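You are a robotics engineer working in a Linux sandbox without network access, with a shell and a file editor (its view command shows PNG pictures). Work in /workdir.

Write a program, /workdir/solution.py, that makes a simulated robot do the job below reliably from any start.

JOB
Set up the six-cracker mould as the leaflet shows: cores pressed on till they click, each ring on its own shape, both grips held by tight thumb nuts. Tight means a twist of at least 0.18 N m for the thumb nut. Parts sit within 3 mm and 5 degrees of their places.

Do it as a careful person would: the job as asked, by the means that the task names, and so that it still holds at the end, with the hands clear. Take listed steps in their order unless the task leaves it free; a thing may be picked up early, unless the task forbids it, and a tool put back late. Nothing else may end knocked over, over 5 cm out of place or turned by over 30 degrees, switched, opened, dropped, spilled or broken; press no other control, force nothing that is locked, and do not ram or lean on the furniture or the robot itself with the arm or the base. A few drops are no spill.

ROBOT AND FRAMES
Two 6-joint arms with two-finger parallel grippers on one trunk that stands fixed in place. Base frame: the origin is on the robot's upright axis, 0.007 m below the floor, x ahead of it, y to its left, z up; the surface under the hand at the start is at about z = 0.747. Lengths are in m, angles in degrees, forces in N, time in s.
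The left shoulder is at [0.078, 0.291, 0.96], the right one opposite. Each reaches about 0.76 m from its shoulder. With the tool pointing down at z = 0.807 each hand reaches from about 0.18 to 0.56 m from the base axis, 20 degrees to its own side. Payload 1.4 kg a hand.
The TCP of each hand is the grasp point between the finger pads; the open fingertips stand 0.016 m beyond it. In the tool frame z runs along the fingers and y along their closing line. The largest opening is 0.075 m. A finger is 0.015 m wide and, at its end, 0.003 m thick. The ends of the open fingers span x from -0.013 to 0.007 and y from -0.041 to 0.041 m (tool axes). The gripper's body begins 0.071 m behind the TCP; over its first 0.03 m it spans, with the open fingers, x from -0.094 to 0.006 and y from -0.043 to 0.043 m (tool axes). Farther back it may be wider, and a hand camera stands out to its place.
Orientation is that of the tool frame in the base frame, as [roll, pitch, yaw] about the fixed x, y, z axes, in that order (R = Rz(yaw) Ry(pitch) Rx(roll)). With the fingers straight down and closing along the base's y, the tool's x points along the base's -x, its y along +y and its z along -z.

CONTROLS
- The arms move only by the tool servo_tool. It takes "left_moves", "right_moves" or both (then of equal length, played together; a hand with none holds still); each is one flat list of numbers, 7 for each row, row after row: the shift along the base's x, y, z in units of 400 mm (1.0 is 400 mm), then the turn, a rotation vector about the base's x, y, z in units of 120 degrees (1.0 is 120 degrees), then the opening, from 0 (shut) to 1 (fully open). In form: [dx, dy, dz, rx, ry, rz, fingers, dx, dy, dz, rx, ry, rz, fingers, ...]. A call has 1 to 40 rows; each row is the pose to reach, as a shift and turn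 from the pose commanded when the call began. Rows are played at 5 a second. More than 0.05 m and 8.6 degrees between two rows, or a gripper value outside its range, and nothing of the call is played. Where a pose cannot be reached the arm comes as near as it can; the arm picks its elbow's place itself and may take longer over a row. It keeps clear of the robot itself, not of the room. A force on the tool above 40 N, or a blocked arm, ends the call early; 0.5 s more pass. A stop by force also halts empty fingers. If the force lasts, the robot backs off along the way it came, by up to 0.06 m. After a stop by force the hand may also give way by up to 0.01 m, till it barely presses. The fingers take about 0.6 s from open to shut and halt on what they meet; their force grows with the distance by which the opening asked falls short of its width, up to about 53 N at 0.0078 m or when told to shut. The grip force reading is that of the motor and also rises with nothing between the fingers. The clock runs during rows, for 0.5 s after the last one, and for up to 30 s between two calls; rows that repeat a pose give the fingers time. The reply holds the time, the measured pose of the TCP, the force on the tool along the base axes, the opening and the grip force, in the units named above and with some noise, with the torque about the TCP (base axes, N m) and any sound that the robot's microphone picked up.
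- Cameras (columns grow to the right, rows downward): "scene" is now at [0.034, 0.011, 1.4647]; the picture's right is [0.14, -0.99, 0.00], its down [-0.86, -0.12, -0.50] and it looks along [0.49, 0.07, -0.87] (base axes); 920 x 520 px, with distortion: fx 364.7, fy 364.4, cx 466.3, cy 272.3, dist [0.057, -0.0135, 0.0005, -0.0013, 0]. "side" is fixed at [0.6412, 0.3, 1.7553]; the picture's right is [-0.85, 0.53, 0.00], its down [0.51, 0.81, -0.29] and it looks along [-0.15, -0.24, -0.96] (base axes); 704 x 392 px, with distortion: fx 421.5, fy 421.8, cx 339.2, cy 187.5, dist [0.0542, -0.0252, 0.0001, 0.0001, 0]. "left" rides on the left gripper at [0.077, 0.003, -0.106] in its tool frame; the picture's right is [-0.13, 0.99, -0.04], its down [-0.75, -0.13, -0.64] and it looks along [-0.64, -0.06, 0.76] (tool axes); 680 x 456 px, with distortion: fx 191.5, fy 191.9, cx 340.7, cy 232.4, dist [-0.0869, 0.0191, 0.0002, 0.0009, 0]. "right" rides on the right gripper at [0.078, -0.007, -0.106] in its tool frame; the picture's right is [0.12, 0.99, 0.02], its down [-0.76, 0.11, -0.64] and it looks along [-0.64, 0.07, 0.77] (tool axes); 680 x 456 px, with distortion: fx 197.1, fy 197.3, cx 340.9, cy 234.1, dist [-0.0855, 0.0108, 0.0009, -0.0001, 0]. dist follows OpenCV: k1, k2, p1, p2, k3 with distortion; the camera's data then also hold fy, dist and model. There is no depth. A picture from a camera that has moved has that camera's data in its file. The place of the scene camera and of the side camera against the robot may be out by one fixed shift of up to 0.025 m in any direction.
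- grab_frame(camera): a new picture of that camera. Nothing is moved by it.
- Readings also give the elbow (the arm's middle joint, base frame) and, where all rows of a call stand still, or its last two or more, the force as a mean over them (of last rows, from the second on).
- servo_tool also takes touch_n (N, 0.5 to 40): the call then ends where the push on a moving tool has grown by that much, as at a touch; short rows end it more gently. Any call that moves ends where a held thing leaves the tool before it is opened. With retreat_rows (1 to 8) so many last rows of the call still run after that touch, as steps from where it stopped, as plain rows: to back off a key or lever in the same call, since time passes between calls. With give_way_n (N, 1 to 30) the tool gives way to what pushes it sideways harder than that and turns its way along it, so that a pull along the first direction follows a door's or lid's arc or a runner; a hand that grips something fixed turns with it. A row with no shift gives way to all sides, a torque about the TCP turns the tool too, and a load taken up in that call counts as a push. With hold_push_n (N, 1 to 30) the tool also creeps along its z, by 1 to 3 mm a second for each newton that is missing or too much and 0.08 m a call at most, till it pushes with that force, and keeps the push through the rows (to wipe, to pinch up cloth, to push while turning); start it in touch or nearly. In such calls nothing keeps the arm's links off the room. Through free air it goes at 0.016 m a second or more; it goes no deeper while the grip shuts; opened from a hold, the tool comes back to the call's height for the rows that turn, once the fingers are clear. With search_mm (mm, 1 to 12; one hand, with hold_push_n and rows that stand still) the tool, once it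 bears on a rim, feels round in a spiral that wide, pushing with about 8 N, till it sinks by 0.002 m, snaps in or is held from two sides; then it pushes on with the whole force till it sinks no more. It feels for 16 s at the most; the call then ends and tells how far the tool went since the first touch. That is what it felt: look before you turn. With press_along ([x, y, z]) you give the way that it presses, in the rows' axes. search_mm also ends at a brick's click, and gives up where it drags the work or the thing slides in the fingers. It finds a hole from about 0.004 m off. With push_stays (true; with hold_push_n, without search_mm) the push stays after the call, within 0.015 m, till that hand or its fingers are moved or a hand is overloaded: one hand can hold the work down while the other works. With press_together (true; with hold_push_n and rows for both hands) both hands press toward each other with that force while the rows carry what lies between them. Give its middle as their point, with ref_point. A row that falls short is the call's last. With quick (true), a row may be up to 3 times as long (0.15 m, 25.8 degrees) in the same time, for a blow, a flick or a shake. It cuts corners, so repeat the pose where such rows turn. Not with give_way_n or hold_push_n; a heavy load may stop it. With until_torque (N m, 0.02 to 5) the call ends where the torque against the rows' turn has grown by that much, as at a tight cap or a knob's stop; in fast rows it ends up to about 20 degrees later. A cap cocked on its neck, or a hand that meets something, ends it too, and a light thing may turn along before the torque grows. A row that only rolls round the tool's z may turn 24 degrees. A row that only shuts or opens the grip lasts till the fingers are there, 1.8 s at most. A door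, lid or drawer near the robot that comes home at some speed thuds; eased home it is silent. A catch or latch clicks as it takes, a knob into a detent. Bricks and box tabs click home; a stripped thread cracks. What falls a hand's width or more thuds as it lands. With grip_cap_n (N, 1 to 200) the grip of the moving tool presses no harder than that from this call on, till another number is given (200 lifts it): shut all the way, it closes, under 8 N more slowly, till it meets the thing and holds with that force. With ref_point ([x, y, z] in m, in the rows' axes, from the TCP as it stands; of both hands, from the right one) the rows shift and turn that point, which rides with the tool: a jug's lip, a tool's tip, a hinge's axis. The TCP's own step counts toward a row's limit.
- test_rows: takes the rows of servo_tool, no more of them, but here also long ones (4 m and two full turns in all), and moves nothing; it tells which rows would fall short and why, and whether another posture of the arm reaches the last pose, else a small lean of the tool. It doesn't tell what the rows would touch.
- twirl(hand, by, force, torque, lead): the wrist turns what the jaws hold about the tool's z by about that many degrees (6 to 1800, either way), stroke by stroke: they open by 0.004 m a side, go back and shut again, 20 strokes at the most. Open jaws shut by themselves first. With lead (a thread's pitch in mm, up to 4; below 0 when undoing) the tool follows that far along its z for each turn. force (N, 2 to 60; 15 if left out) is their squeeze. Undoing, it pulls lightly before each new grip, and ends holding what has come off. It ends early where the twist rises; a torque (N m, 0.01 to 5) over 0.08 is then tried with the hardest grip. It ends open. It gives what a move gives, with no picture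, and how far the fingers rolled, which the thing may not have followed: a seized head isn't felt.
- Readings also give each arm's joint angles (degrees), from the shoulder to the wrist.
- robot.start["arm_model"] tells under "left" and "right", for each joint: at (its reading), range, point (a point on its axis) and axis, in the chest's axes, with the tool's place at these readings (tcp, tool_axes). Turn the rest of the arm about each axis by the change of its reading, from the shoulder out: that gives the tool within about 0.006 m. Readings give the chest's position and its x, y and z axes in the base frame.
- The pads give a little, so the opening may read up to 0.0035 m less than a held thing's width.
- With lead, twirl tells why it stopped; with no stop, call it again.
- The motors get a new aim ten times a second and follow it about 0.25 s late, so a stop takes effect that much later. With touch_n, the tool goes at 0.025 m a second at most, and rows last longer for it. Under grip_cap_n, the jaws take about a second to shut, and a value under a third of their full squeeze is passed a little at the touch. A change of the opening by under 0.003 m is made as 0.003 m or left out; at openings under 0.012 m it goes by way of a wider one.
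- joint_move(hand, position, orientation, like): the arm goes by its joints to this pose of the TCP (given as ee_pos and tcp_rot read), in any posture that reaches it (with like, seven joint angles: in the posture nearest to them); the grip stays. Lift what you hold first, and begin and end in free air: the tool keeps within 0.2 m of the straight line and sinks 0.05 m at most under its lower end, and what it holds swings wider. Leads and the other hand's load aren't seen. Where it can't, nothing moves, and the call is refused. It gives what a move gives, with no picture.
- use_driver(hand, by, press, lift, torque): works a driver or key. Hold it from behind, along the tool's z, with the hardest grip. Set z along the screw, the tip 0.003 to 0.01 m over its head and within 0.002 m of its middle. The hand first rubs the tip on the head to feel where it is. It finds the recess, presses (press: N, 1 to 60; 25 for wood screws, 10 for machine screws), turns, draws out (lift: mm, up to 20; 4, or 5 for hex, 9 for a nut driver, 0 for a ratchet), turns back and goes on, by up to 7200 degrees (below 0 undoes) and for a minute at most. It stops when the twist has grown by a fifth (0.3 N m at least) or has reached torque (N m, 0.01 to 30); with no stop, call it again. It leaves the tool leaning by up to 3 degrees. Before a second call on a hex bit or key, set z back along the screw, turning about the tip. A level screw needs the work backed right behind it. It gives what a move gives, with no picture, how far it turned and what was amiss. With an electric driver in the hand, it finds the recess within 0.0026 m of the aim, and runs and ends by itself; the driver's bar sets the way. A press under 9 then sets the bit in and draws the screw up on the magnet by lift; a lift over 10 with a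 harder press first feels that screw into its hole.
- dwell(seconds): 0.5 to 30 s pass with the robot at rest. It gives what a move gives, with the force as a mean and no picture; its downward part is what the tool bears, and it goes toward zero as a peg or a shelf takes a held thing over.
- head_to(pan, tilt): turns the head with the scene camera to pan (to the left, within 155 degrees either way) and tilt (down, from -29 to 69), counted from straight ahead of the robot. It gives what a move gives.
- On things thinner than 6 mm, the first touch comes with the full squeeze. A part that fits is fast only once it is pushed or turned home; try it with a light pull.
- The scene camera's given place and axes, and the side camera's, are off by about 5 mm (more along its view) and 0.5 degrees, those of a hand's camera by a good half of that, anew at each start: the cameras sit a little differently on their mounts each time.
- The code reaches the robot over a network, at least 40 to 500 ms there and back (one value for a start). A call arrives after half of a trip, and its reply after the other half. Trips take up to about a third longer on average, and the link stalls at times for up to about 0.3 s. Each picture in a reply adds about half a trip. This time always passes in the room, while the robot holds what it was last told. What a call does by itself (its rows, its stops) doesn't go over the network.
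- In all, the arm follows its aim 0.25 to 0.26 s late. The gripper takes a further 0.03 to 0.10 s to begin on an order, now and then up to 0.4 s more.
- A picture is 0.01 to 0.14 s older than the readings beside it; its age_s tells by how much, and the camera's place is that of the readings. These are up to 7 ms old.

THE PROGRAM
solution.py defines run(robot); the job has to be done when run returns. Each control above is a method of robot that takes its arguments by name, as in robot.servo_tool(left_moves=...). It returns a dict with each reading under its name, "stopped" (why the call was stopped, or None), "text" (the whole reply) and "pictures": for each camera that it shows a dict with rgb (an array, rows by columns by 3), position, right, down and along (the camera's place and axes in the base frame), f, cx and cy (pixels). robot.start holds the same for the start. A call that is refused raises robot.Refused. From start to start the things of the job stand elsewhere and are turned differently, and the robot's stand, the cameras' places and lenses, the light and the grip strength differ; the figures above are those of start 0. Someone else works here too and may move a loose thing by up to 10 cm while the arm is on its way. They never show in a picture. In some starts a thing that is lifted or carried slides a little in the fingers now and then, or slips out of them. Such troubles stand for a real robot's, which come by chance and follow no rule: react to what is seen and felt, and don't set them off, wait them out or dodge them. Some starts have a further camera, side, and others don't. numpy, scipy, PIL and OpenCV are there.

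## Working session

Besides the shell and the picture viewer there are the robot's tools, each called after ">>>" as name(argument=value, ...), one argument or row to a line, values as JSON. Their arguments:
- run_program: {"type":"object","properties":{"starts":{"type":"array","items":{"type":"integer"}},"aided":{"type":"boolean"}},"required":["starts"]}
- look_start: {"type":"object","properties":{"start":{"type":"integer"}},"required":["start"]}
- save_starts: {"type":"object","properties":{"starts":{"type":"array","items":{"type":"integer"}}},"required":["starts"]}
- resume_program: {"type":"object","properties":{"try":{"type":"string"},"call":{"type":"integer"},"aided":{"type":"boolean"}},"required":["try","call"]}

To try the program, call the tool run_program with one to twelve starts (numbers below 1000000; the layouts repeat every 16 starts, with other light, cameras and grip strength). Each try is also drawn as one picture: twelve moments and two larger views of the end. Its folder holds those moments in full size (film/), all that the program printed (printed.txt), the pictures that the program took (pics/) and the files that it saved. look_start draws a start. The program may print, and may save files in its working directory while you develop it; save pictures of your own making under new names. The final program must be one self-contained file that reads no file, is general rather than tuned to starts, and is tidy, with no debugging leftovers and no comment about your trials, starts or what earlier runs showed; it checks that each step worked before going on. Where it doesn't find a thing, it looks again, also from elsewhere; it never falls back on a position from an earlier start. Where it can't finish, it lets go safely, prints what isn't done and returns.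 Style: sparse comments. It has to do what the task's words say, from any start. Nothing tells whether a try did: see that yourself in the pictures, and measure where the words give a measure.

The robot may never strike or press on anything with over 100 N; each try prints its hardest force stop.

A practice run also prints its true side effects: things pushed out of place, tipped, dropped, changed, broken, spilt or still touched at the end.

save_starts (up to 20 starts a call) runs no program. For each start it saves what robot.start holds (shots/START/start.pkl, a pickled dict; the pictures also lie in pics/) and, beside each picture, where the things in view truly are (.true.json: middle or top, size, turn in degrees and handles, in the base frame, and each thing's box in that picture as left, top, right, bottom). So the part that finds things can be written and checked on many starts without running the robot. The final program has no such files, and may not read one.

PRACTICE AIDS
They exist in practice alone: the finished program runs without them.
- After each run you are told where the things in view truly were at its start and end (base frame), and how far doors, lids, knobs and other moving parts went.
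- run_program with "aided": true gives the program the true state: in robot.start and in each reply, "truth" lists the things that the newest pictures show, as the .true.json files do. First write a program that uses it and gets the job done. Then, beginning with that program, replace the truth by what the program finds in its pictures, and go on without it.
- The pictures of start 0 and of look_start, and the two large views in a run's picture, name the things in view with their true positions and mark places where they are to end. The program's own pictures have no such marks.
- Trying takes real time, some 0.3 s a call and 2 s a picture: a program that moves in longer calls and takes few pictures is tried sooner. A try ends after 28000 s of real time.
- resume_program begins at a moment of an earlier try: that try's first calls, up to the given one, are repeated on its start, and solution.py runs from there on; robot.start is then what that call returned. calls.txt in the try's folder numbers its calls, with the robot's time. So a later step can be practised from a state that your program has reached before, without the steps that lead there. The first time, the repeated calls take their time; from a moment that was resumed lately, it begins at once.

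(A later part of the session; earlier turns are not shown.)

```bash
cd /workdir && cat dev/src/c_parts.py dev/src/d_arm.py
```

```text
# ---------------------------------------------------------------- the parts, at their nominal size

PAD_PLACES = [("green", 0.040, 0.078), ("pink", 0.040, 0.0), ("yellow", 0.040, -0.078),
              ("yellow", -0.040, 0.078), ("pink", -0.040, 0.0), ("green", -0.040, -0.078)]
SIDES = {"green": 4, "pink": 6, "yellow": 32}
PAD_WIDTH = {"green": 0.0408, "pink": 0.0429, "yellow": 0.0444}
PAD_TURN = {"green": 0.0, "pink": np.pi / 6, "yellow": 0.0}
RING_WIDTH = {"green": 0.052, "pink": 0.054, "yellow": 0.0566}
PLATE_TOP, PLATE_FOOT, PIN_TOP, STUD_TOP, STUD_Y, DOWEL_X = -0.007, -0.022, 0.012, 0.025, 0.146, 0.045
BOARD_THICKNESS, NUT_TRAVEL = 0.009, 0.005
FIRM_TWIST = 0.28  # beyond the joints' friction: well over the 0.18 N m asked for
COUNTS = {"grip": 2, "green": 2, "pink": 2, "yellow": 2, "nut": 2, "core": 6}
SYMMETRY = {"grip": 180, "green": 90, "pink": 60}


def part_shape(kind, k):
    """A loose part about its middle, as it stands in the mould. A core's hole is at its lower end."""
    if kind == "core":
        return [Prism("white", 24, k * 0.018, k * -0.013, k * 0.013, bevel=k * 0.0022)]
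    if kind == "nut":
        return [Prism("yellow", 24, k * 0.026, k * -0.003, k * 0.0075, bevel=k * 0.0025)]
    if kind == "grip":
        return [Prism("brown", 4, k * 0.130, k * -0.010, k * 0.010, length=k * 0.036)]
    return [Prism(kind, SIDES[kind], k * RING_WIDTH[kind], k * -0.010, k * 0.010, k * 0.0027, turn=PAD_TURN[kind])]


def plate_shape(k):
    return [Prism("white", 4, k * 0.17, k * PLATE_FOOT, k * PLATE_TOP, length=k * 0.32)]


def pad_tops(k):
    """The coloured tops, in the plate's frame: origin between them, x away from the robot."""
    return [Prism(c, SIDES[c], k * PAD_WIDTH[c], 0, 0, centre=(k * x, k * y), turn=PAD_TURN[c]) for c, x, y in PAD_PLACES]


def plate_fittings(k):
    """What stands on the plate: pads, pins, dowels and studs."""
    posts = [(x, y, PIN_TOP) for _, x, y in PAD_PLACES]
    posts += [(x, y, PIN_TOP if x else STUD_TOP) for x in (-DOWEL_X, 0, DOWEL_X) for y in (-STUD_Y, STUD_Y)]
    return pad_tops(k) + [Prism("white", 8, k * 0.006, 0, k * top, centre=(k * x, k * y)) for x, y, top in posts]


class Part:
    """A part to be put in. It is inspected once it is known which way up it lies, and verified once a hand has seen it."""

    def __init__(self, kind, k, T):
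        self.kind, self.shape, self.T = kind, part_shape(kind, k), T
        self.body = self.shape[0]
        self.half_height = k * 0.0075 if kind == "nut" else self.body.high
        self.half_width = self.body.offsets.min()
        self.bulk = self.body.points * [1, 1, 0] + np.sign(self.body.points) * self.half_height * UP
        self.pinch = UP * (0.0105 - self.half_height if kind == "nut" else 0.003)
        self.azimuths = rad(np.arange(0, 360, SYMMETRY.get(kind, 15)))
        self.seat, self.inspected, self.verified, self.failures = None, kind != "core", False, 0

    @property
    def middle(self):
        return self.T[:3, 3]

    @property
    def lying(self):
        return abs(self.T[2, 2]) < 0.5

    @property
    def upright(self):
        return self.T[2, 2] >= 0.5

    @property
    def points(self):
        return apply(self.T, self.bulk)

    def attitudes(self):
        """The ways in which it may rest, as far as is known."""
        if not self.inspected:
            return [np.eye(3)] + [rot_z(a) @ rot_y(np.pi / 2) for a in rad(np.arange(0, 180, 15))]
        if self.kind != "core":
            return [rot_z(a) for a in rad(np.arange(0, SYMMETRY.get(self.kind, 1), 5 if self.kind == "grip" else 10))]
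        if self.lying:
            return [rot_z(angle_of(self.T[:, 2]) + a) @ rot_y(np.pi / 2) for a in rad(np.arange(-45, 46, 15))]
        return [rot_x(0 if self.upright else np.pi)]

    def settle(self, level):
        """It has been left on a surface, where it rocks onto its nearest face."""
        if self.lying:
            R, height = rot_z(angle_of(self.T[:, 2])) @ rot_y(np.pi / 2), self.half_width
        else:
            R, height = rot_z(yaw_of(self.T)), self.half_height
        self.T, self.inspected = pose([*self.middle[:2], level + height], R), self.kind != "core"


class Seat:
    """Where a part goes on the plate. It meets its pin, pad or stud at entry above that, and is clear of all at clear."""

    def __init__(self, kind, k, place, entry, clear):
        self.kind, self.place, self.entry, self.clear = kind, pose(k * np.array(place)), k * entry, k * clear
        self.part, self.done = None, False
        self.tries = [(0.0008 * x, 0, 0) for x in (0, 0, 0, 1, -1, 0, 2, -2)] * (3 if kind == "nut" else 1)

    def vacate(self):
        self.part.seat, self.part, self.done = None, None, False

    def hand_for(self, plate, T, hold):
        """The hand pose near T at which a part, held so, is in this seat."""
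        goal = plate @ self.place
        off = inv(goal) @ T @ hold
        if tilt_of(off) > rad(14):
            raise Trouble(f"a {self.kind} has turned in the fingers")
        turn = np.cross(off[:3, 2], UP) - UP * (wrap(yaw_of(off), rad(SYMMETRY[self.kind])) if self.kind in SYMMETRY else 0)
        R = rot(goal[:3, :3] @ turn) @ T[:3, :3]
        return pose(goal[:3, 3] - R @ hold[:3, 3], R)

    def __str__(self):
        x, y = np.sign(self.place[:2, 3]).astype(int)
        return f"{['', 'far ', 'near '][x]}{['middle', 'left', 'right'][y]} {self.kind}{' ring' * (self.kind in SIDES)}"


def leaflet_steps(k):
    return [[Seat("core", k, (x, y, 0.013), 0.0095, 0.010) for _, x, y in PAD_PLACES],
            [Seat(colour, k, (x, y, 0.003), 0.007, 0.033) for colour, x, y in PAD_PLACES],
            [Seat("grip", k, (0, y, 0.003), 0.031, 0.032) for y in (STUD_Y, -STUD_Y)],
            [Seat("nut", k, (0, y, 0.0258), 0.0059, 0.006) for y in (STUD_Y, -STUD_Y)]]


def darkest_spot(view, T, spots, inner, outer):
    """The spot at which circles of the inner radii are darkest against those of the outer ones, and by what share."""
    circle = np.array([heading(a) for a in rad(np.arange(0, 360, 20))])
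    hole, rim = (np.log(view.sample(view.rgb, view.project(apply(T, spots[:, None] + np.vstack([r * circle for r in radii]))))[..., 1] + 5)
                 for radii in (inner, outer))
    depth = np.minimum(rim, np.percentile(rim, 30, axis=1, keepdims=True)).mean(1) - hole.mean(1)
    return spots[depth.argmax()], 1 - np.exp(-depth.max())


def hole_darkness(view, core):
    """Which end of a core the camera sees, how squarely, and how much darker than its rim the middle of that end is."""
    eye, r = apply(inv(core.T), view.eye), core.half_width
    end = np.sign(eye[2])
    darkness = darkest_spot(view, core.T, disc(0.003, 0.0007, [end * core.half_height]), (0.1 * r, 0.22 * r), (0.65 * r,))[1]
    return end, (abs(eye[2]) - core.half_height) / norm(eye), darkness


def find_bore(view, nut, T):
    """A nut's pose, shifted across the line of sight to where its bore shows."""
    spot, darkness = darkest_spot(view, T, disc(0.006, 0.0005, [nut.half_height]), (0.001, 0.002), (0.0055,))
    spots = apply(T, disc(0.005, 0.0003) + spot)
    light = view.sample(view.rgb, view.project(spots))[:, 1]
    dark, bright = np.percentile(light, (10, 65))
    sight = np.average(spots, 0, np.clip(0.7 - (light - dark) / (bright - dark + 1), 1e-6, 0.4)) - view.eye
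    mouth = apply(T, nut.half_height * UP) - view.eye
    return shifted(T, sight * norm(mouth) / norm(sight) - mouth), darkness


def find_plate(view, z, k, slack, others=()):
    """Pose of the plate from any two of its pads, or None. slack: how wrong the camera's pose may be, about 0.1 to 1."""
    shape, spots = pad_tops(k), {}
    for colour in SIDES:
        centres, areas = view.blobs(colour, 25)
        places = view.on_level(centres, z) if len(centres) else np.zeros((0, 3))
        spots[colour] = [p for p, a in zip(places, areas) if 0.1 < a * (view.pixel_size(p) / 0.04) ** 2 < 4]
    guesses = []
    for (c1, *p1), (c2, *p2) in itertools.combinations(PAD_PLACES, 2):
        model = k * np.array([p1 + [0], p2 + [0]])
        for a, b in itertools.product(spots[c1], spots[c2]):
            stretch = norm(b - a) / norm(model[1] - model[0])
            R = rot_z(angle_of(b - a) - angle_of(model[1] - model[0]))
            if abs(stretch - 1) < 0.1 + 0.25 * slack and R[0, 0] > 0:
                origin = (a + b) / 2 - stretch * R @ model.mean(0)
                pads = [(c, origin + stretch * k * R @ [x, y, 0]) for c, x, y in PAD_PLACES]
                support = sum(max([0] + [1 - norm(p - s) / 0.025 for s in spots[c]]) for c, p in pads)
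                guesses.append((support, pose(view.eye + (origin - view.eye) / stretch, R)))
    sigma = [0.05, 0.05, 0.05, 0.08 * slack, 0.08 * slack, 0.2]
    reaches = (10, 7, 5, 3, 2) if slack > 0.5 else (5, 3, 2)
    fits = [Fit([view], shape, T, sigma, others, reaches) for support, T in sorted(guesses, key=lambda g: -g[0])[:3] if support > 2.4]
    best = max(fits, key=lambda f: f.share, default=None)
    return best if best and best.share > 0.35 else None


# ---------------------------------------------------------------- arms

STIFFNESS = np.array([80.0, 80, 80, 10, 10, 10])
FULL_GAP = 0.075
SLIDING_LAG = rad([0.24, 0.8, 0.2, 0.2, 0.38, 0.34])
FINGER = np.array([(0.007, 0, 0.015), (-0.004, 0, 0.015), (0.007, 0.003, 0.015), (0.009, 0.022, -0.057),
                   (0.009, 0.023, -0.072), (0.009, 0, -0.072), (-0.06, 0, -0.07), (-0.06, 0.023, -0.07)])
PALM = np.array(list(itertools.product((0.008, -0.09), (-0.045, 0.045), (-0.068, -0.11))))
WRIST_BLOCK = np.array(list(itertools.product((-0.012, -0.075), (-0.032, 0.032), (-0.10, -0.19))))


def weight_torques(q):
    """Rough torque of gravity on the pitching joints and the wrist."""
    upper, fore, hand = q[1], q[1] + q[2], q[1] + q[2] + q[3]
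    wrist = 1.3 * np.sin(hand) - 0.07 * np.cos(hand)
    elbow = wrist + 4.1 * np.sin(fore - 0.24)
    return np.array([0, elbow + 7 * np.sin(upper), elbow, wrist, 0.5 * np.sin(q[4]) * np.cos(hand), 0])


def camera_pose(picture):
    u, _, v = np.linalg.svd(np.array([picture["right"], picture["down"], picture["along"]], float).T)
    return pose(picture["position"], u @ v)


def servo(paths, may_stop=False, **options):
    """Plays a list of joint aims for each of one or two arms."""
    arms = list(paths)
    paths = {arm: np.clip(paths[arm], JOINT_MIN + 0.005, JOINT_MAX - 0.005) for arm in arms}
    for first in range(0, len(paths[arms[0]]), 40):
        moves = {arm.name + "_moves": arm.rows(paths[arm][first:first + 40]) for arm in arms}
        reply = arms[0].robot.servo_tool(**moves, **options)
        fell_short = "out of reach" in reply["text"]
        for arm in arms:
            arm.aim = np.array(paths[arm][first:first + 40][-1])
            arm.read(reply)
            if reply["stopped"] or fell_short:
                arm.aim, arm.aim_known = arm.q.copy(), False
        if fell_short:
            raise Trouble("a move fell short")
        if reply["stopped"]:
            if not may_stop:
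                raise Trouble(reply["stopped"])
            break
    return reply


class Arm:
    """One arm. Its joints are soft: aim is what they are told, q what the motors read, tool where the hand truly is."""

    def __init__(self, robot, name):
        self.robot, self.name, self.side = robot, name, {"left": -1, "right": 1}[name]
        self.root = arm_root(self.side)
        self.errors, self.lag = np.zeros(24), SLIDING_LAG.copy()
        self.held, self.hold, self.sounds = None, None, []
        self.palette, self.mount = Palette(), None
        self.read(robot.start)
        self.aim, self.aim_known = self.q.copy(), False
        self.opening = FULL_GAP

    def read(self, reply):
        def value(key):
            return np.array(reply[f"{self.name}_{key}"], float)

        q = rad(np.delete(value("joint angles"), 2) - [0, 0, 0, 0, 90, 0])
        T = pose(value("ee_pos"), Rotation.from_euler("xyz", value("tcp_rot"), degrees=True).as_matrix())
        weight = np.array([10.0, 10, 10, 1, 1, 1])
        A = np.vstack([jacobian(self.side, q, T[:3, 3]) * weight[:, None], np.eye(6)])
        self.q = q + np.linalg.lstsq(A, np.r_[weight * difference(T, forward(self.side, q)), np.zeros(6)], rcond=None)[0]
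        self.gap, self.twist = float(value("finger_gap")), value("torque")[2]
        self.sounds += [line for line in reply["text"].splitlines() if line.startswith("heard")]
        if self.held:
            self.held.T = self.tool @ self.hold

    @property
    def drive(self):
        return np.clip((self.aim - self.q) / rad(0.1), -1, 1)

    @property
    def camera_mount(self):
        return twisted(self.mount, self.errors[6:12])

    def joint_error(self, q, drive):
        """True angles minus readings: offsets, backlash and bending under the arm's weight."""
        offset, _, backlash, bending = self.errors.reshape(4, 6)
        return offset - backlash * drive + bending * weight_torques(q)

    def true_pose(self, q, drive=0):
        return forward(self.side, q + self.joint_error(q, drive))

    @property
    def tool(self):
        return self.true_pose(self.q, self.drive)

    def pinch_jacobian(self, q):
        return jacobian(self.side, q + self.joint_error(q, 0), apply(self.true_pose(q), PINCH))[:3]

    def bearing(self, point):
        return angle_of(point[:3] - self.root)

    def distance(self, point):
        return norm((point[:3] - self.root)[:2])

    def spare(self, T):
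        """The angle left to the nearest joint limit at each of these poses; nearness to the robot's body counts likewise."""
        q = inverse(self.side, T) - self.errors[:6]
        joints = (np.minimum(q - JOINT_MIN, JOINT_MAX - q) * [1, 1, 0.5, 1, 1, 1]).min(-1)
        return np.nan_to_num(np.minimum(joints, 6 * body_clearance(self.side, q)), nan=-1.0)

    def solve(self, T, drive=0):
        if self.spare(T) < rad(-2.5):
            raise Trouble("a pose is out of reach")
        q = inverse(self.side, T)
        return q - self.joint_error(q, drive)

    def rows(self, path):
        start = forward(self.side, self.aim)
        steps = [difference(forward(self.side, q), start) for q in path]
        return [float(x) for d in steps for x in (*d[:3] / 0.4, *deg(d[3:]) / 120, self.opening / FULL_GAP)]

    def line(self, start, end, speed=0.2, least=1):
        """Joint aims from start to end, at up to speed metres a second and easing in and out."""
        poses = [forward(self.side, q) for q in np.linspace(start, end, 9)]
        steps = np.array([difference(b, a) for a, b in zip(poses, poses[1:])])
        length = 8 * max(norm(steps[:, :3], axis=1).max(), 0.3 * norm(steps[:, 3:], axis=1).max())
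        count = max(int(np.ceil(1.25 * length / (0.2 * speed))), least)
        return [start + (t - 0.25 * np.sin(2 * np.pi * t) / (2 * np.pi)) * (end - start) for t in np.arange(1, count + 1) / count]

    def reset_aim(self):
        """After a stop the aim is unknown; a joint move to where the arm stands sets it anew."""
        if self.aim_known:
            return
        T = forward(self.side, self.q)
        try:
            reply = self.robot.joint_move(hand=self.name, position=T[:3, 3].tolist(),
                                          orientation=Rotation.from_matrix(T[:3, :3]).as_euler("xyz", degrees=True).tolist())
        except self.robot.Refused:
            return
        self.aim, self.aim_known = self.q.copy(), not reply["stopped"]
        self.read(reply)

    def swing(self, *stations):
        self.reset_aim()
        servo({self: [q for a, b in zip((self.aim,) + stations, stations) for q in self.line(a, b)]})
        self.aim_known &= abs(self.aim - self.q).max() < rad(2.2)
        if not self.aim_known: note('  DESYNC', self.robot.n, deg(self.aim - self.q).round(1))  # dev

    def descent(self, q):
        """A step of the joints that lowers the pinch straight by 3 cm with every joint turning, so that none sticks."""
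        J, step, give = self.pinch_jacobian(q), rad([1.0, 2.8, 2.3, 0, 0, 2.0]), np.array([0.01, 1, 1, 100, 100, 0.01])
        return step + give * (J.T @ np.linalg.solve(J * give @ J.T, -0.03 * UP - J @ step))

    def above(self, q, height):
        for _ in range(3):
            q = q - self.descent(q) * height / 0.09
        return q

    def land(self, T, height=0.03, free=False):
        """Comes down to a pose from straight above it, allowing for the joints' friction. free: it meets nothing there."""
        self.reset_aim()
        way = np.clip(self.descent(self.solve(T)) / (2 * self.lag), -1, 1)
        goal = self.solve(T, way)
        path = self.line(self.aim, self.above(goal, height), 0.1, 4 if abs(self.gap - self.opening) > 0.01 and not self.held else 2)
        path += [self.above(goal, h) + way * self.lag for h in np.linspace(height, 0, int(height / 0.0075 + 1.5))[1:]]
        servo({self: path})
        if free:
            self.lag = np.clip(self.lag + 0.15 * way * (goal - self.q), 0.4 * SLIDING_LAG, 1.8 * SLIDING_LAG)

    def rise(self, height):
        self.reset_aim()
        way = np.clip(self.descent(self.q) / (2 * self.lag), -1, 1)
        servo({self: [self.above(self.q, h) - way * self.lag for h in np.linspace(0, height, int(height / 0.01 + 2))[1:]]})

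    def pushing(self, q, force):
        """The aim at which the arm, held up at q, bears straight down with this force."""
        return q - self.pinch_jacobian(q)[2] * force / STIFFNESS

    def bear(self, q, force, may_stop=False):
        return servo({self: self.line(self.aim, self.pushing(q, force), 0.1, 3)}, may_stop)

    def wiggle(self, T, force):
        """Bears down lightly at T while it twists the held part to and fro and pushes it round with growing force."""
        middle, path = (T @ self.hold)[:3, 3], []
        for i, size in enumerate(np.r_[np.linspace(0.2, 1, 26), 0.5, 0]):
            turn = pose(middle, rot_z(rad(3) * np.sin(np.pi * (i + 1) / 2))) @ pose(-middle)
            q = self.solve(turn @ T)
            path.append(q + self.pinch_jacobian(q).T @ (force * size * heading(0.7 * i) - 2.5 * UP) / STIFFNESS)
        servo({self: self.line(self.aim, path[0]) + path[1:]})

    def relax(self, opening=None):
        """Takes the load off what the hand touches, and then opens if told to."""
        self.reset_aim()
        servo({self: self.line(self.aim, self.q, 0.1, 2)})
        if opening:
            self.fingers(opening)

    def leading(self, T, distance, goal, direction):
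        """The aim that leads the hand from T along a direction; beyond the goal it only adds to the force."""
        q = self.solve(shifted(T, min(distance, max(goal, 0)) * direction))
        return q + self.pinch_jacobian(q).T @ direction * 500 * max(distance - max(goal, 0), 0) / STIFFNESS

    def grips(self, part):
        return abs(self.gap + 0.001 - 2 * part.half_width) < 0.0035

    def tracing(self, poses, force=0):
        """Aims that lead the hand through these poses against its friction."""
        qs = np.array([self.solve(T) for T in poses])
        ways = np.clip(np.gradient(qs, axis=0) / rad(0.1), -1, 1)
        path = [self.pushing(q, force) + way * self.lag for q, way in zip(qs, ways)]
        return self.line(self.aim, path[0]) + path[1:]

    def fingers(self, opening, force=200):
        self.opening = float(np.clip(opening, 0, FULL_GAP))
        servo({self: [self.aim] * 3}, grip_cap_n=force)

    def shoot(self):
        picture = self.robot.grab_frame(camera=self.name)["pictures"][self.name]
        if self.mount is None:
            self.mount = inv(forward(self.side, self.q)) @ camera_pose(picture)
        return picture, self.q, self.drive, self.gap

    def view(self, picture, q, drive, gap):
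        tool = self.true_pose(q, drive)
        view = View(picture, tool @ self.camera_mount, self.palette)
        view.tool = tool
        for side in (-1, 1):
            view.hide(apply(tool, (FINGER + [0, gap / 2, 0]) * [1, side, 1]), 2)
        for block in (PALM, WRIST_BLOCK):
            view.hide(apply(tool, block), 4)
        return view

    def look(self):
        return self.view(*self.shoot())
```

```bash
cd /workdir && cat dev/src/e_calib.py dev/src/f_bench.py
```

```text
# ---------------------------------------------------------------- self-calibration on the plate

FINGER_TIP = np.array([0.0039, 0.0011, 0.0147])
ARM_MEAN = rad(np.r_[np.zeros(12), 0.09, 0, 0, 0, 0.04, 0, 0, 0, 0, 0.2, 0, 0])
ARM_SIGMA = np.r_[rad([1, 0.7, 0.7, 3, 3, 3]), [0.003] * 3, rad([0.35] * 3), rad([0.1, 0.02, 0.02, 0.05, 0.1, 0.1]),
                  rad([0.001, 0.02, 0.05, 0.2, 0.15, 0.001])]


def finger_tips(gap):
    return (FINGER_TIP + [0, gap / 2, 0]) * [[1, -1, 1], [1, 1, 1]]


def find_finger_tips(views, gap):
    """Pixels of the two open finger tips: they are what stays dark in all the views."""
    view, found = views[0], []
    for tip, root in zip(finger_tips(gap), finger_tips(gap + 0.008) - [0.004, 0, 0.033]):
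        a, b = view.project(apply(view.tool, [tip, root]))
        unit = (a - b) / norm(a - b) * view.focal[0] / 200
        along, across = np.arange(-22, 16, 0.2), np.arange(-20, 20, 0.2)
        grid = a + along[:, None, None] * unit + across[:, None] * [-unit[1], unit[0]]
        patch = np.percentile([v.sample(v.rgb, grid)[..., 1] for v in views], 70, axis=0)
        dark = patch < (np.percentile(patch[:40], 15) + np.median(patch[-50:])) / 2
        labels = cv2.connectedComponents(dark.astype(np.uint8))[1]
        finger = labels == np.bincount(labels[0], dark[0], 2).argmax()
        end = np.nonzero(finger.any(1))[0].max()
        if not 15 <= end < len(along) - 5:
            return None
        found.append(grid[end, int(round(np.nonzero(finger[end - 15:end + 1])[1].mean()))])
    return np.array(found)


class Sighting:
    """The plate as a hand's camera saw it, and the joint readings at that time."""

    def __init__(self, arm, shot, view, fit):
        self.arm, self.q, self.drive = arm, shot[1], shot[2]
        self.seen = inv(view.T) @ fit.T
        axes = np.kron(np.eye(2), view.T[:3, :3])
        lever = np.eye(6)
        lever[:3, 3:] = -np.cross(np.eye(3), self.seen[:3, 3])
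        spread = np.linalg.inv(6 * axes.T @ fit.information @ axes + 1e-3 * np.eye(6))
        self.weight = np.linalg.inv(np.linalg.cholesky(spread + lever @ np.diag([5e-4] * 3 + [2e-3] * 3) ** 2 @ lever.T))

    def miss(self, plate, k):
        camera = self.arm.true_pose(self.q, self.drive) @ self.arm.camera_mount
        return self.weight @ difference(inv(camera) @ plate, pose(k * self.seen[:3, 3], self.seen[:3, :3]))


def calibrate(sightings, tips, plate):
    """Fits the errors of the arms and their cameras; returns the plate's pose and the scale of the parts."""
    arms = list({s.arm: None for s in sightings})

    def misses(x, arm):
        arm.errors = x[5:].reshape(len(arms), -1)[arms.index(arm)]
        rows = [s.miss(pose(x[:3], rot_z(x[3])), x[4]) for s in sightings if s.arm is arm]
        if arm in tips:
            lens, gap, pixels = tips[arm]
            rows.append((lens.project(apply(lens.T @ inv(arm.camera_mount), finger_tips(gap))) - pixels).ravel() / 0.5)
        return np.concatenate(rows)

    x = np.r_[plate[:3, 3], yaw_of(plate), 1.0, np.tile(ARM_MEAN, len(arms))]
    mean, stiffness = x.copy(), np.diag(np.r_[[0.1] * 5, np.tile(ARM_SIGMA, len(arms))] ** -2.0)
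    for softness in (1000, 30, 8, 3, 3, 3):
        A, b = stiffness.copy(), stiffness @ (x - mean)
        for i, arm in enumerate(arms):
            own = np.r_[:5, 5 + i * len(ARM_SIGMA) + np.arange(len(ARM_SIGMA))]
            miss = misses(x, arm)
            J = np.stack([misses(x + 1e-6 * d, arm) - miss for d in np.eye(len(x))[own]], 1) / 1e-6
            weight = 1 / (1 + (miss / softness) ** 2)
            A[np.ix_(own, own)] += J.T @ (J * weight[:, None])
            b[own] += J.T @ (weight * miss)
        x = x - np.linalg.solve(A, b)
    if max(np.median(abs(misses(x, arm))) for arm in arms) > 2:
        raise Trouble("the hands' cameras disagree with the joints")
    return pose(x[:3], rot_z(x[3])), x[4]


# ---------------------------------------------------------------- what lies where

MAP_CELL, MAP_SIZE = 0.0015, 700


class Bench:
    """The plate, the board under it and the loose parts, as last seen."""

    def __init__(self, plate, k):
        self.plate, self.k, self.parts, self.phantoms = plate, k, [], []
        self.board, self.board_half = plate @ pose(k * np.array([-0.1, 0, PLATE_FOOT])), k * np.array([0.185, 0.275])
        self.steps, self.draw, self.search_afield = leaflet_steps(k), 0.0, False
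        self.corner, self.clutter = self.board[:3, 3] - MAP_CELL * MAP_SIZE / 2, None

    @property
    def seats(self):
        return [seat for step in self.steps for seat in step]

    @property
    def loose(self):
        return [part for part in self.parts if part.seat is None]

    @property
    def table(self):
        return self.board[2, 3] - self.k * BOARD_THICKNESS

    def move_plate(self, T):
        self.plate = pose([*T[:2, 3], self.plate[2, 3]], rot_z(yaw_of(T)))
        for seat in self.seats:
            if seat.part:
                seat.part.T = self.plate @ seat.place

    def inset(self, X):
        """How far inside the board's edge these points are."""
        return (self.board_half - abs(apply(inv(self.board), X)[..., :2])).min(-1)

    def over_plate(self, X, margin=0.0):
        return (abs(apply(inv(self.plate), X)[..., :2]) < self.k * np.array([0.085, 0.16]) + margin).all(-1)

    def in_lane(self, X, part):
        """Whether this part, at these points, would be in the way when the plate is drawn up and shoves the grips ahead."""
        x, y, _ = np.moveaxis(apply(inv(self.plate), X), -1, 0)
        margin = part.half_width + (0.005 if part.kind in SIDES else 0.02)
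        return (self.draw > 0) & (abs(y) < 0.16 * self.k + margin) & (-x < 0.085 * self.k + self.draw + 0.06 + margin)

    def on_brink(self, part):
        """Whether a part lies at the board's near edge or on the strip of table before it."""
        return apply(inv(self.board), part.middle)[0] < 0.003 - self.board_half[0]

    def level(self, X):
        return np.where(self.inset(X) < 0, self.table, self.board[2, 3])

    def board_corners(self, margin=0.0):
        return apply(self.board, [(*(self.board_half + margin) * s, 0) for s in ((1, 1), (-1, 1), (-1, -1), (1, -1))])

    def solids(self, but=None):
        return [(plate_shape(self.k), self.plate)] + [(p.shape, p.T) for p in self.parts if p is not but]

    def landmarks(self):
        """What shows where the plate is: its bare pads, and the rings and grips that sit on it."""
        rings, grips = self.steps[1:3]
        shape = [pad for pad, seat in zip(pad_tops(self.k), rings) if not seat.done]
        return shape + [seat.part.body.filled(seat.place[:3, 3]) for seat in rings + grips if seat.done]

    def fit_plate(self, view, sigma, reaches, start=None):
        others = [(p.shape, p.T) for p in self.parts if not (p.seat and p.seat.done) or p.kind in ("core", "nut")]
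        fit = Fit([view], self.landmarks(), self.plate if start is None else start, sigma, others, reaches)
        snap(view, [(self.landmarks(), fit.T)], f'plate {fit.count} {fit.merit:.2f}')  # dev
        return fit

    def track_plate(self, view):
        """Finds the plate again near where it was."""
        poses = [self.plate @ pose(R=rot_z(a)) for a in rad(np.arange(-12, 13, 2))]
        start = search([view], self.landmarks(), poses, 0.04)[0][1]
        fit = self.fit_plate(view, [0.01, 0.01, 1e-5, 1e-5, 1e-5, 0.05], (3, 2, 2), start)
        if fit.merit < 0.25:
            fit = find_plate(view, self.plate[2, 3], self.k, 0.15)
        if not fit:
            raise Trouble("the plate is not to be seen")
        note('plate', mm(difference(fit.T, self.plate)), round(fit.merit, 2))  # dev
        self.move_plate(fit.T)

    def learn_colours(self, views):
        """Sets a camera's white by the grey plate, and its other colours by the things found so far."""
        def pixels(X):
            return np.vstack([v.sample(v.rgb, v.project(X))[v.sees(v.project(X))] for v in views])

        def field(xs, ys, z):
            return pixels(apply(self.plate, self.k * np.array(list(itertools.product(xs, ys, [z])))))

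        def hue(rgb):
            return np.median(chroma(rgb, palette.white), 0)

        palette = views[0].palette
        grey = field(np.linspace(-0.07, 0.07, 9), (-0.12, -0.039, 0.039, 0.12), PLATE_TOP)
        palette.white = np.median((grey + 1) / (grey.mean(1, keepdims=True) + 1), 0).astype(np.float32)
        board = hue(field(np.linspace(-0.26, -0.11, 16), np.linspace(-0.22, 0.22, 30), PLATE_FOOT))
        around = field(np.linspace(-0.35, 0.2, 40), np.linspace(-0.35, 0.35, 40), PLATE_FOOT)
        table = hue(around[chroma(around, palette.white).sum(1) < -0.35])
        palette.colours.update(board=np.array([0.85 * board, 1.15 * board]), table=np.array([0.8 * table, 1.3 * table]),
                               brown=board + [(0.28, -0.05), (0.6, 0.1)])
        for colour in ("brown", *SIDES):
            rgb = [np.zeros((0, 3))]
            for view, part in itertools.product(views, [p for p in self.parts if p.body.colour == colour]):
                X, out, _ = outline(view, part.shape, part.T, self.solids(part))
                X = X - 0.004 * out / norm(out, axis=1, keepdims=True)
                at = view.project(apply(part.T, X if part.body.wall else np.vstack([X, X / 2])))
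                rgb.append(view.sample(view.rgb, at)[view.sees(at)])
            rgb = np.vstack(rgb)
            if len(rgb) > 30:
                purity = chroma(rgb, palette.white) @ (np.mean(COLOURS[colour], 0) - np.mean(COLOURS["board"], 0))
                rgb = rgb[purity > np.percentile(purity, 30 if colour in SIDES else 10)]
                shades = [hue(third) for third in np.array_split(rgb[np.argsort(rgb.sum(1))], 3)]
                pads = [field((x - 0.012, x + 0.012), (y - 0.012, y + 0.012), 0) for c, x, y in PAD_PLACES if c == colour]
                palette.colours[colour] = np.array(shades + [hue(np.vstack(pads))] if pads else [1.2 * shades[0]] + shades)
        palette.update()
        for view in views:
            view.repaint()

    def find_board(self, view):
        """Finds where the table begins behind the plate, before it, and to both sides alike."""
        bounds = []
        for axis, signs, start, span in ((0, [1], 0.05, (-0.24, 0.24)), (0, [-1], 0.18, (-0.24, 0.24)), (1, [1, -1], 0.2, (-0.22, 0.06))):
            steps = np.arange(start, start + 0.22, 0.002)
            grid = np.full((len(steps), 80, 3), self.k * PLATE_FOOT)
            grid[..., axis], grid[..., 1 - axis] = steps[:, None] * np.resize(signs, 80), np.linspace(*span, 80)
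            at = view.project(apply(self.plate, grid))
            table = (view.sample(view.likeness("table"), at) * view.sees(at)).sum(1) / (view.sees(at).sum(1) + 1)
            bounds.append(steps[np.argmax(table > 0.5 * table.max())])
        far, near, side = bounds
        self.board, self.board_half = self.plate @ pose([(far - near) / 2, 0, self.k * PLATE_FOOT]), np.array([(far + near) / 2, side])
        self.fit_board(view, 0.03, 0.0003)

    def fit_board(self, view, size_sigma=1e-5, side_sigma=0.003):
        """Fits the board's rectangle to where it borders on the table."""
        view.maps["wood"] = 1 - view.likeness("table")
        T, half = self.board, self.board_half
        for reach in (9, 6, 3, 2):
            shape = [Prism("wood", 4, 2 * half[0], -self.k * BOARD_THICKNESS, 0, length=2 * half[1])]
            X, at, across = find_edges(view, outline(view, shape, T, self.solids()), T, reach)

            def misses(d):
                moved = apply(T @ pose([*d[:2], 0], rot_z(d[2])), X * [*(1 + d[3:] / half), 1])
                return np.r_[((view.project(moved) - at) * across).sum(1), d[:3] / [0.03, side_sigma, 0.03], d[3:] / size_sigma]

            d = least_squares(misses, np.zeros(5), loss="soft_l1", f_scale=0.3, x_scale="jac").x
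            T, half = T @ pose([*d[:2], 0], rot_z(d[2])), half + d[3:]
        self.board, self.board_half = T, half

    def resting(self, view, part, pixel, R):
        """The pose of a part that rests, turned by R, with its middle at this pixel."""
        height = part.half_height if abs(R[2, 2]) > 0.5 else part.half_width
        level = self.level(view.on_level(pixel, self.board[2, 3] + height)[0])
        return pose(view.on_level(pixel, level + height)[0], R)

    def rest_sigma(self, part, T, views):
        """How freely a part may lie: flat, unless it is astride the board's edge."""
        astride = self.inset(apply(T, part.body.points)).max() > -0.003 and self.inset(T[:3, 3]) < (0.018 if part.kind in SIDES else 0.005)
        return [0.01, 0.01, 0.004, 0.2, 0.2, 0.5] if astride else [0.01, 0.01, 0.0025 if len(views) > 1 else 0.0004, 0.003, 0.003, 0.5]

    def match(self, views, part, pixel, radius):
        """The best fit of a part near this pixel of the first view."""
        others = self.solids(part)
        found = search(views, part.shape, [self.resting(views[0], part, pixel, R) for R in part.attitudes()], radius, others)
        fits = []
        for lying in (False, True):
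            for score, T in [f for f in found if (abs(f[1][2, 2]) < 0.5) == lying][:1]:
                if score > 0.2:
                    reaches = (4, 3, 2) if views[0].pixel_size(T[:3, 3]) < 0.0015 else (2, 2)
                    fits.append(Fit(views, part.shape, T, self.rest_sigma(part, T, views), others, reaches))
        return max(fits, key=lambda f: f.merit, default=None)

    def align(self, view, point):
        """Shifts the parts round a point together to where this camera sees them, then fits each."""
        near = [part for part in self.loose if part.T is not None and norm(part.middle - point) < part.body.radius + 0.085]
        shifts = disc(0.012, 0.0015)
        scores = -5 * norm(shifts, axis=1)
        for part in near:
            scores += contrast(view, outline(view, part.shape, part.T, self.solids(part), 4), part.T, shifts, 2.5)[0]
        note('  align', len(near), mm(shifts[scores.argmax()]))  # dev
        for part in near:
            part.T = shifted(part.T, shifts[scores.argmax()])
        for part in near:
            if part.inspected:
                fit = Fit([view], part.shape, part.T, [0.002, 0.002, 1e-4, 1e-3, 1e-3, 0.1], self.solids(part), (3, 2))
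                part.T = fit.T if fit.merit > 0.55 else part.T

    def unhidden(self, view, shape, T):
        return len(outline(view, shape, T, self.solids())[0]) / len(outline(view, shape, T)[0])

    def detect(self, view, kind, margin):
        """Fits of this kind of part to all that the known things leave unexplained, the best first."""
        part, fits = Part(kind, self.k, None), []
        free = view.cover(self.board_corners(margin), 0) & (view.blind == 0) & (view.likeness(part.body.colour) > (0.7 if kind == "core" else 0.5))
        for shape, T in self.solids():
            free &= ~view.cover(apply(T, shape[0].points), 1)
        for _ in range(3):
            known = len(fits)
            solid = free.astype(np.uint8)
            if not part.body.wall:
                solid = cv2.morphologyEx(solid, cv2.MORPH_OPEN, np.ones((3, 3), np.uint8))
            for left, top, width, height, area in cv2.connectedComponentsWithStats(solid)[2][1:]:
                pixel = (left + (width - 1) / 2, top + (height - 1) / 2)
                size = view.pixel_size(view.on_level(pixel, self.board[2, 3])[0])
                if area * size ** 2 < 0.2 * part.body.radius * part.half_width:
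                    continue
                fit = self.match([view], part, pixel, min(abs(size * max(width, height) / 2 - part.body.radius) + 0.008, 0.07))
                apart = fit and all(norm(fit.T[:3, 3] - other.T[:3, 3]) > 1.6 * part.half_width for other in fits + self.parts)
                if apart and fit.merit > 0.3 and not self.over_plate(fit.T[:3, 3]) and self.unhidden(view, part.shape, fit.T) > 0.5:
                    fits.append(fit)
                    free &= ~view.mask(apply(fit.T, part.body.points), 1)
                else:
                    free[top:top + height, left:left + width] &= width * height > 2500
            if len(fits) == known:
                break
        return sorted(fits, key=lambda f: -f.merit)

    def missing(self, kind):
        return COUNTS[kind] - sum(part.kind == kind for part in self.parts)

    def add_missing(self, view, margin, least=0.3):
        for kind in COUNTS:
            for fit in self.detect(view, kind, margin) if self.missing(kind) else []:
                doubted = any(norm(fit.T[:3, 3] - place) < 0.015 for place in self.phantoms)
                if fit.merit > (0.6 if doubted else least) and self.missing(kind):
                    self.parts.append(Part(kind, self.k, fit.T))
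                    self.parts[-1].merit = fit.merit  # dev

    def survey(self, view):
        """Finds the loose parts anew. What a hand has seen from near by stands unless this picture tells otherwise."""
        before, self.parts = self.loose, [part for part in self.parts if part.seat]
        self.add_missing(view, 0.05)
        if self.search_afield:
            self.add_missing(view, 0.16, 0.45)
        found = self.loose
        for old, new in sorted(itertools.product(before, found), key=lambda pair: norm(pair[0].middle - pair[1].middle)):
            if old in before and new in found and old.kind == new.kind and norm(old.middle - new.middle) < 0.013:
                before.remove(old)
                found.remove(new)
                self.parts[self.parts.index(new)] = old
                old.inspected &= not old.lying
                if not old.verified or not old.inspected:
                    old.T = new.T
        for old in before:
            old.inspected = old.kind != "core"
            if self.missing(old.kind):
                self.parts.append(old)

    def map_clutter(self, view):
        """What is not bare table counts as low where it lies beside the board, and as tall where it is large and behind it."""
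        X = np.dstack([np.moveaxis(np.indices((MAP_SIZE, MAP_SIZE)), 0, -1) * MAP_CELL + self.corner[:2],
                       np.full((MAP_SIZE, MAP_SIZE), self.table)])
        known = view.cover(self.board_corners(0.004), 1)
        for shape, T in self.solids():
            known |= view.mask(apply(T, shape[0].points), 3)
        taken = (view.sample(np.maximum(view.likeness("table"), known), view.project(X)) < 0.5).astype(np.uint8)
        depth = apply(inv(self.board), X)[..., 0] / self.board_half[0]
        remote = self.inset(X) < -0.035
        for part in self.loose:
            remote &= norm((X - part.middle)[..., :2], axis=-1) > part.body.radius + 0.025
        low = (cv2.morphologyEx(taken, cv2.MORPH_OPEN, np.ones((5, 5))) > 0) & (depth > -1)
        tall = (cv2.morphologyEx(taken, cv2.MORPH_OPEN, np.ones((25, 25))) > 0) & (depth > 0.7)
        trunk = (abs(X) < TRUNK_CORNER).all(-1)
        self.clutter = self.table + np.select([tall, trunk, low, remote & (depth > -1)], [0.3, 0.09, 0.045, 0.025])

    def relief(self, but=None):
        """The height of the highest thing over each cell of the map."""
        bodies = [self.board_corners()] + [part.points for part in self.parts if part is not but]
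        bodies += [apply(self.plate, prism.points) for prism in plate_shape(self.k) + plate_fittings(self.k)]
        heights = np.zeros((MAP_SIZE, MAP_SIZE))
        for X in sorted(bodies, key=lambda X: X[:, 2].max()):
            hull = cv2.convexHull(((X - self.corner)[:, 1::-1] / MAP_CELL).round().astype(np.int32))
            cv2.fillConvexPoly(heights, hull, round(X[:, 2].max(), 3))
        return np.maximum(heights, self.clutter)
```

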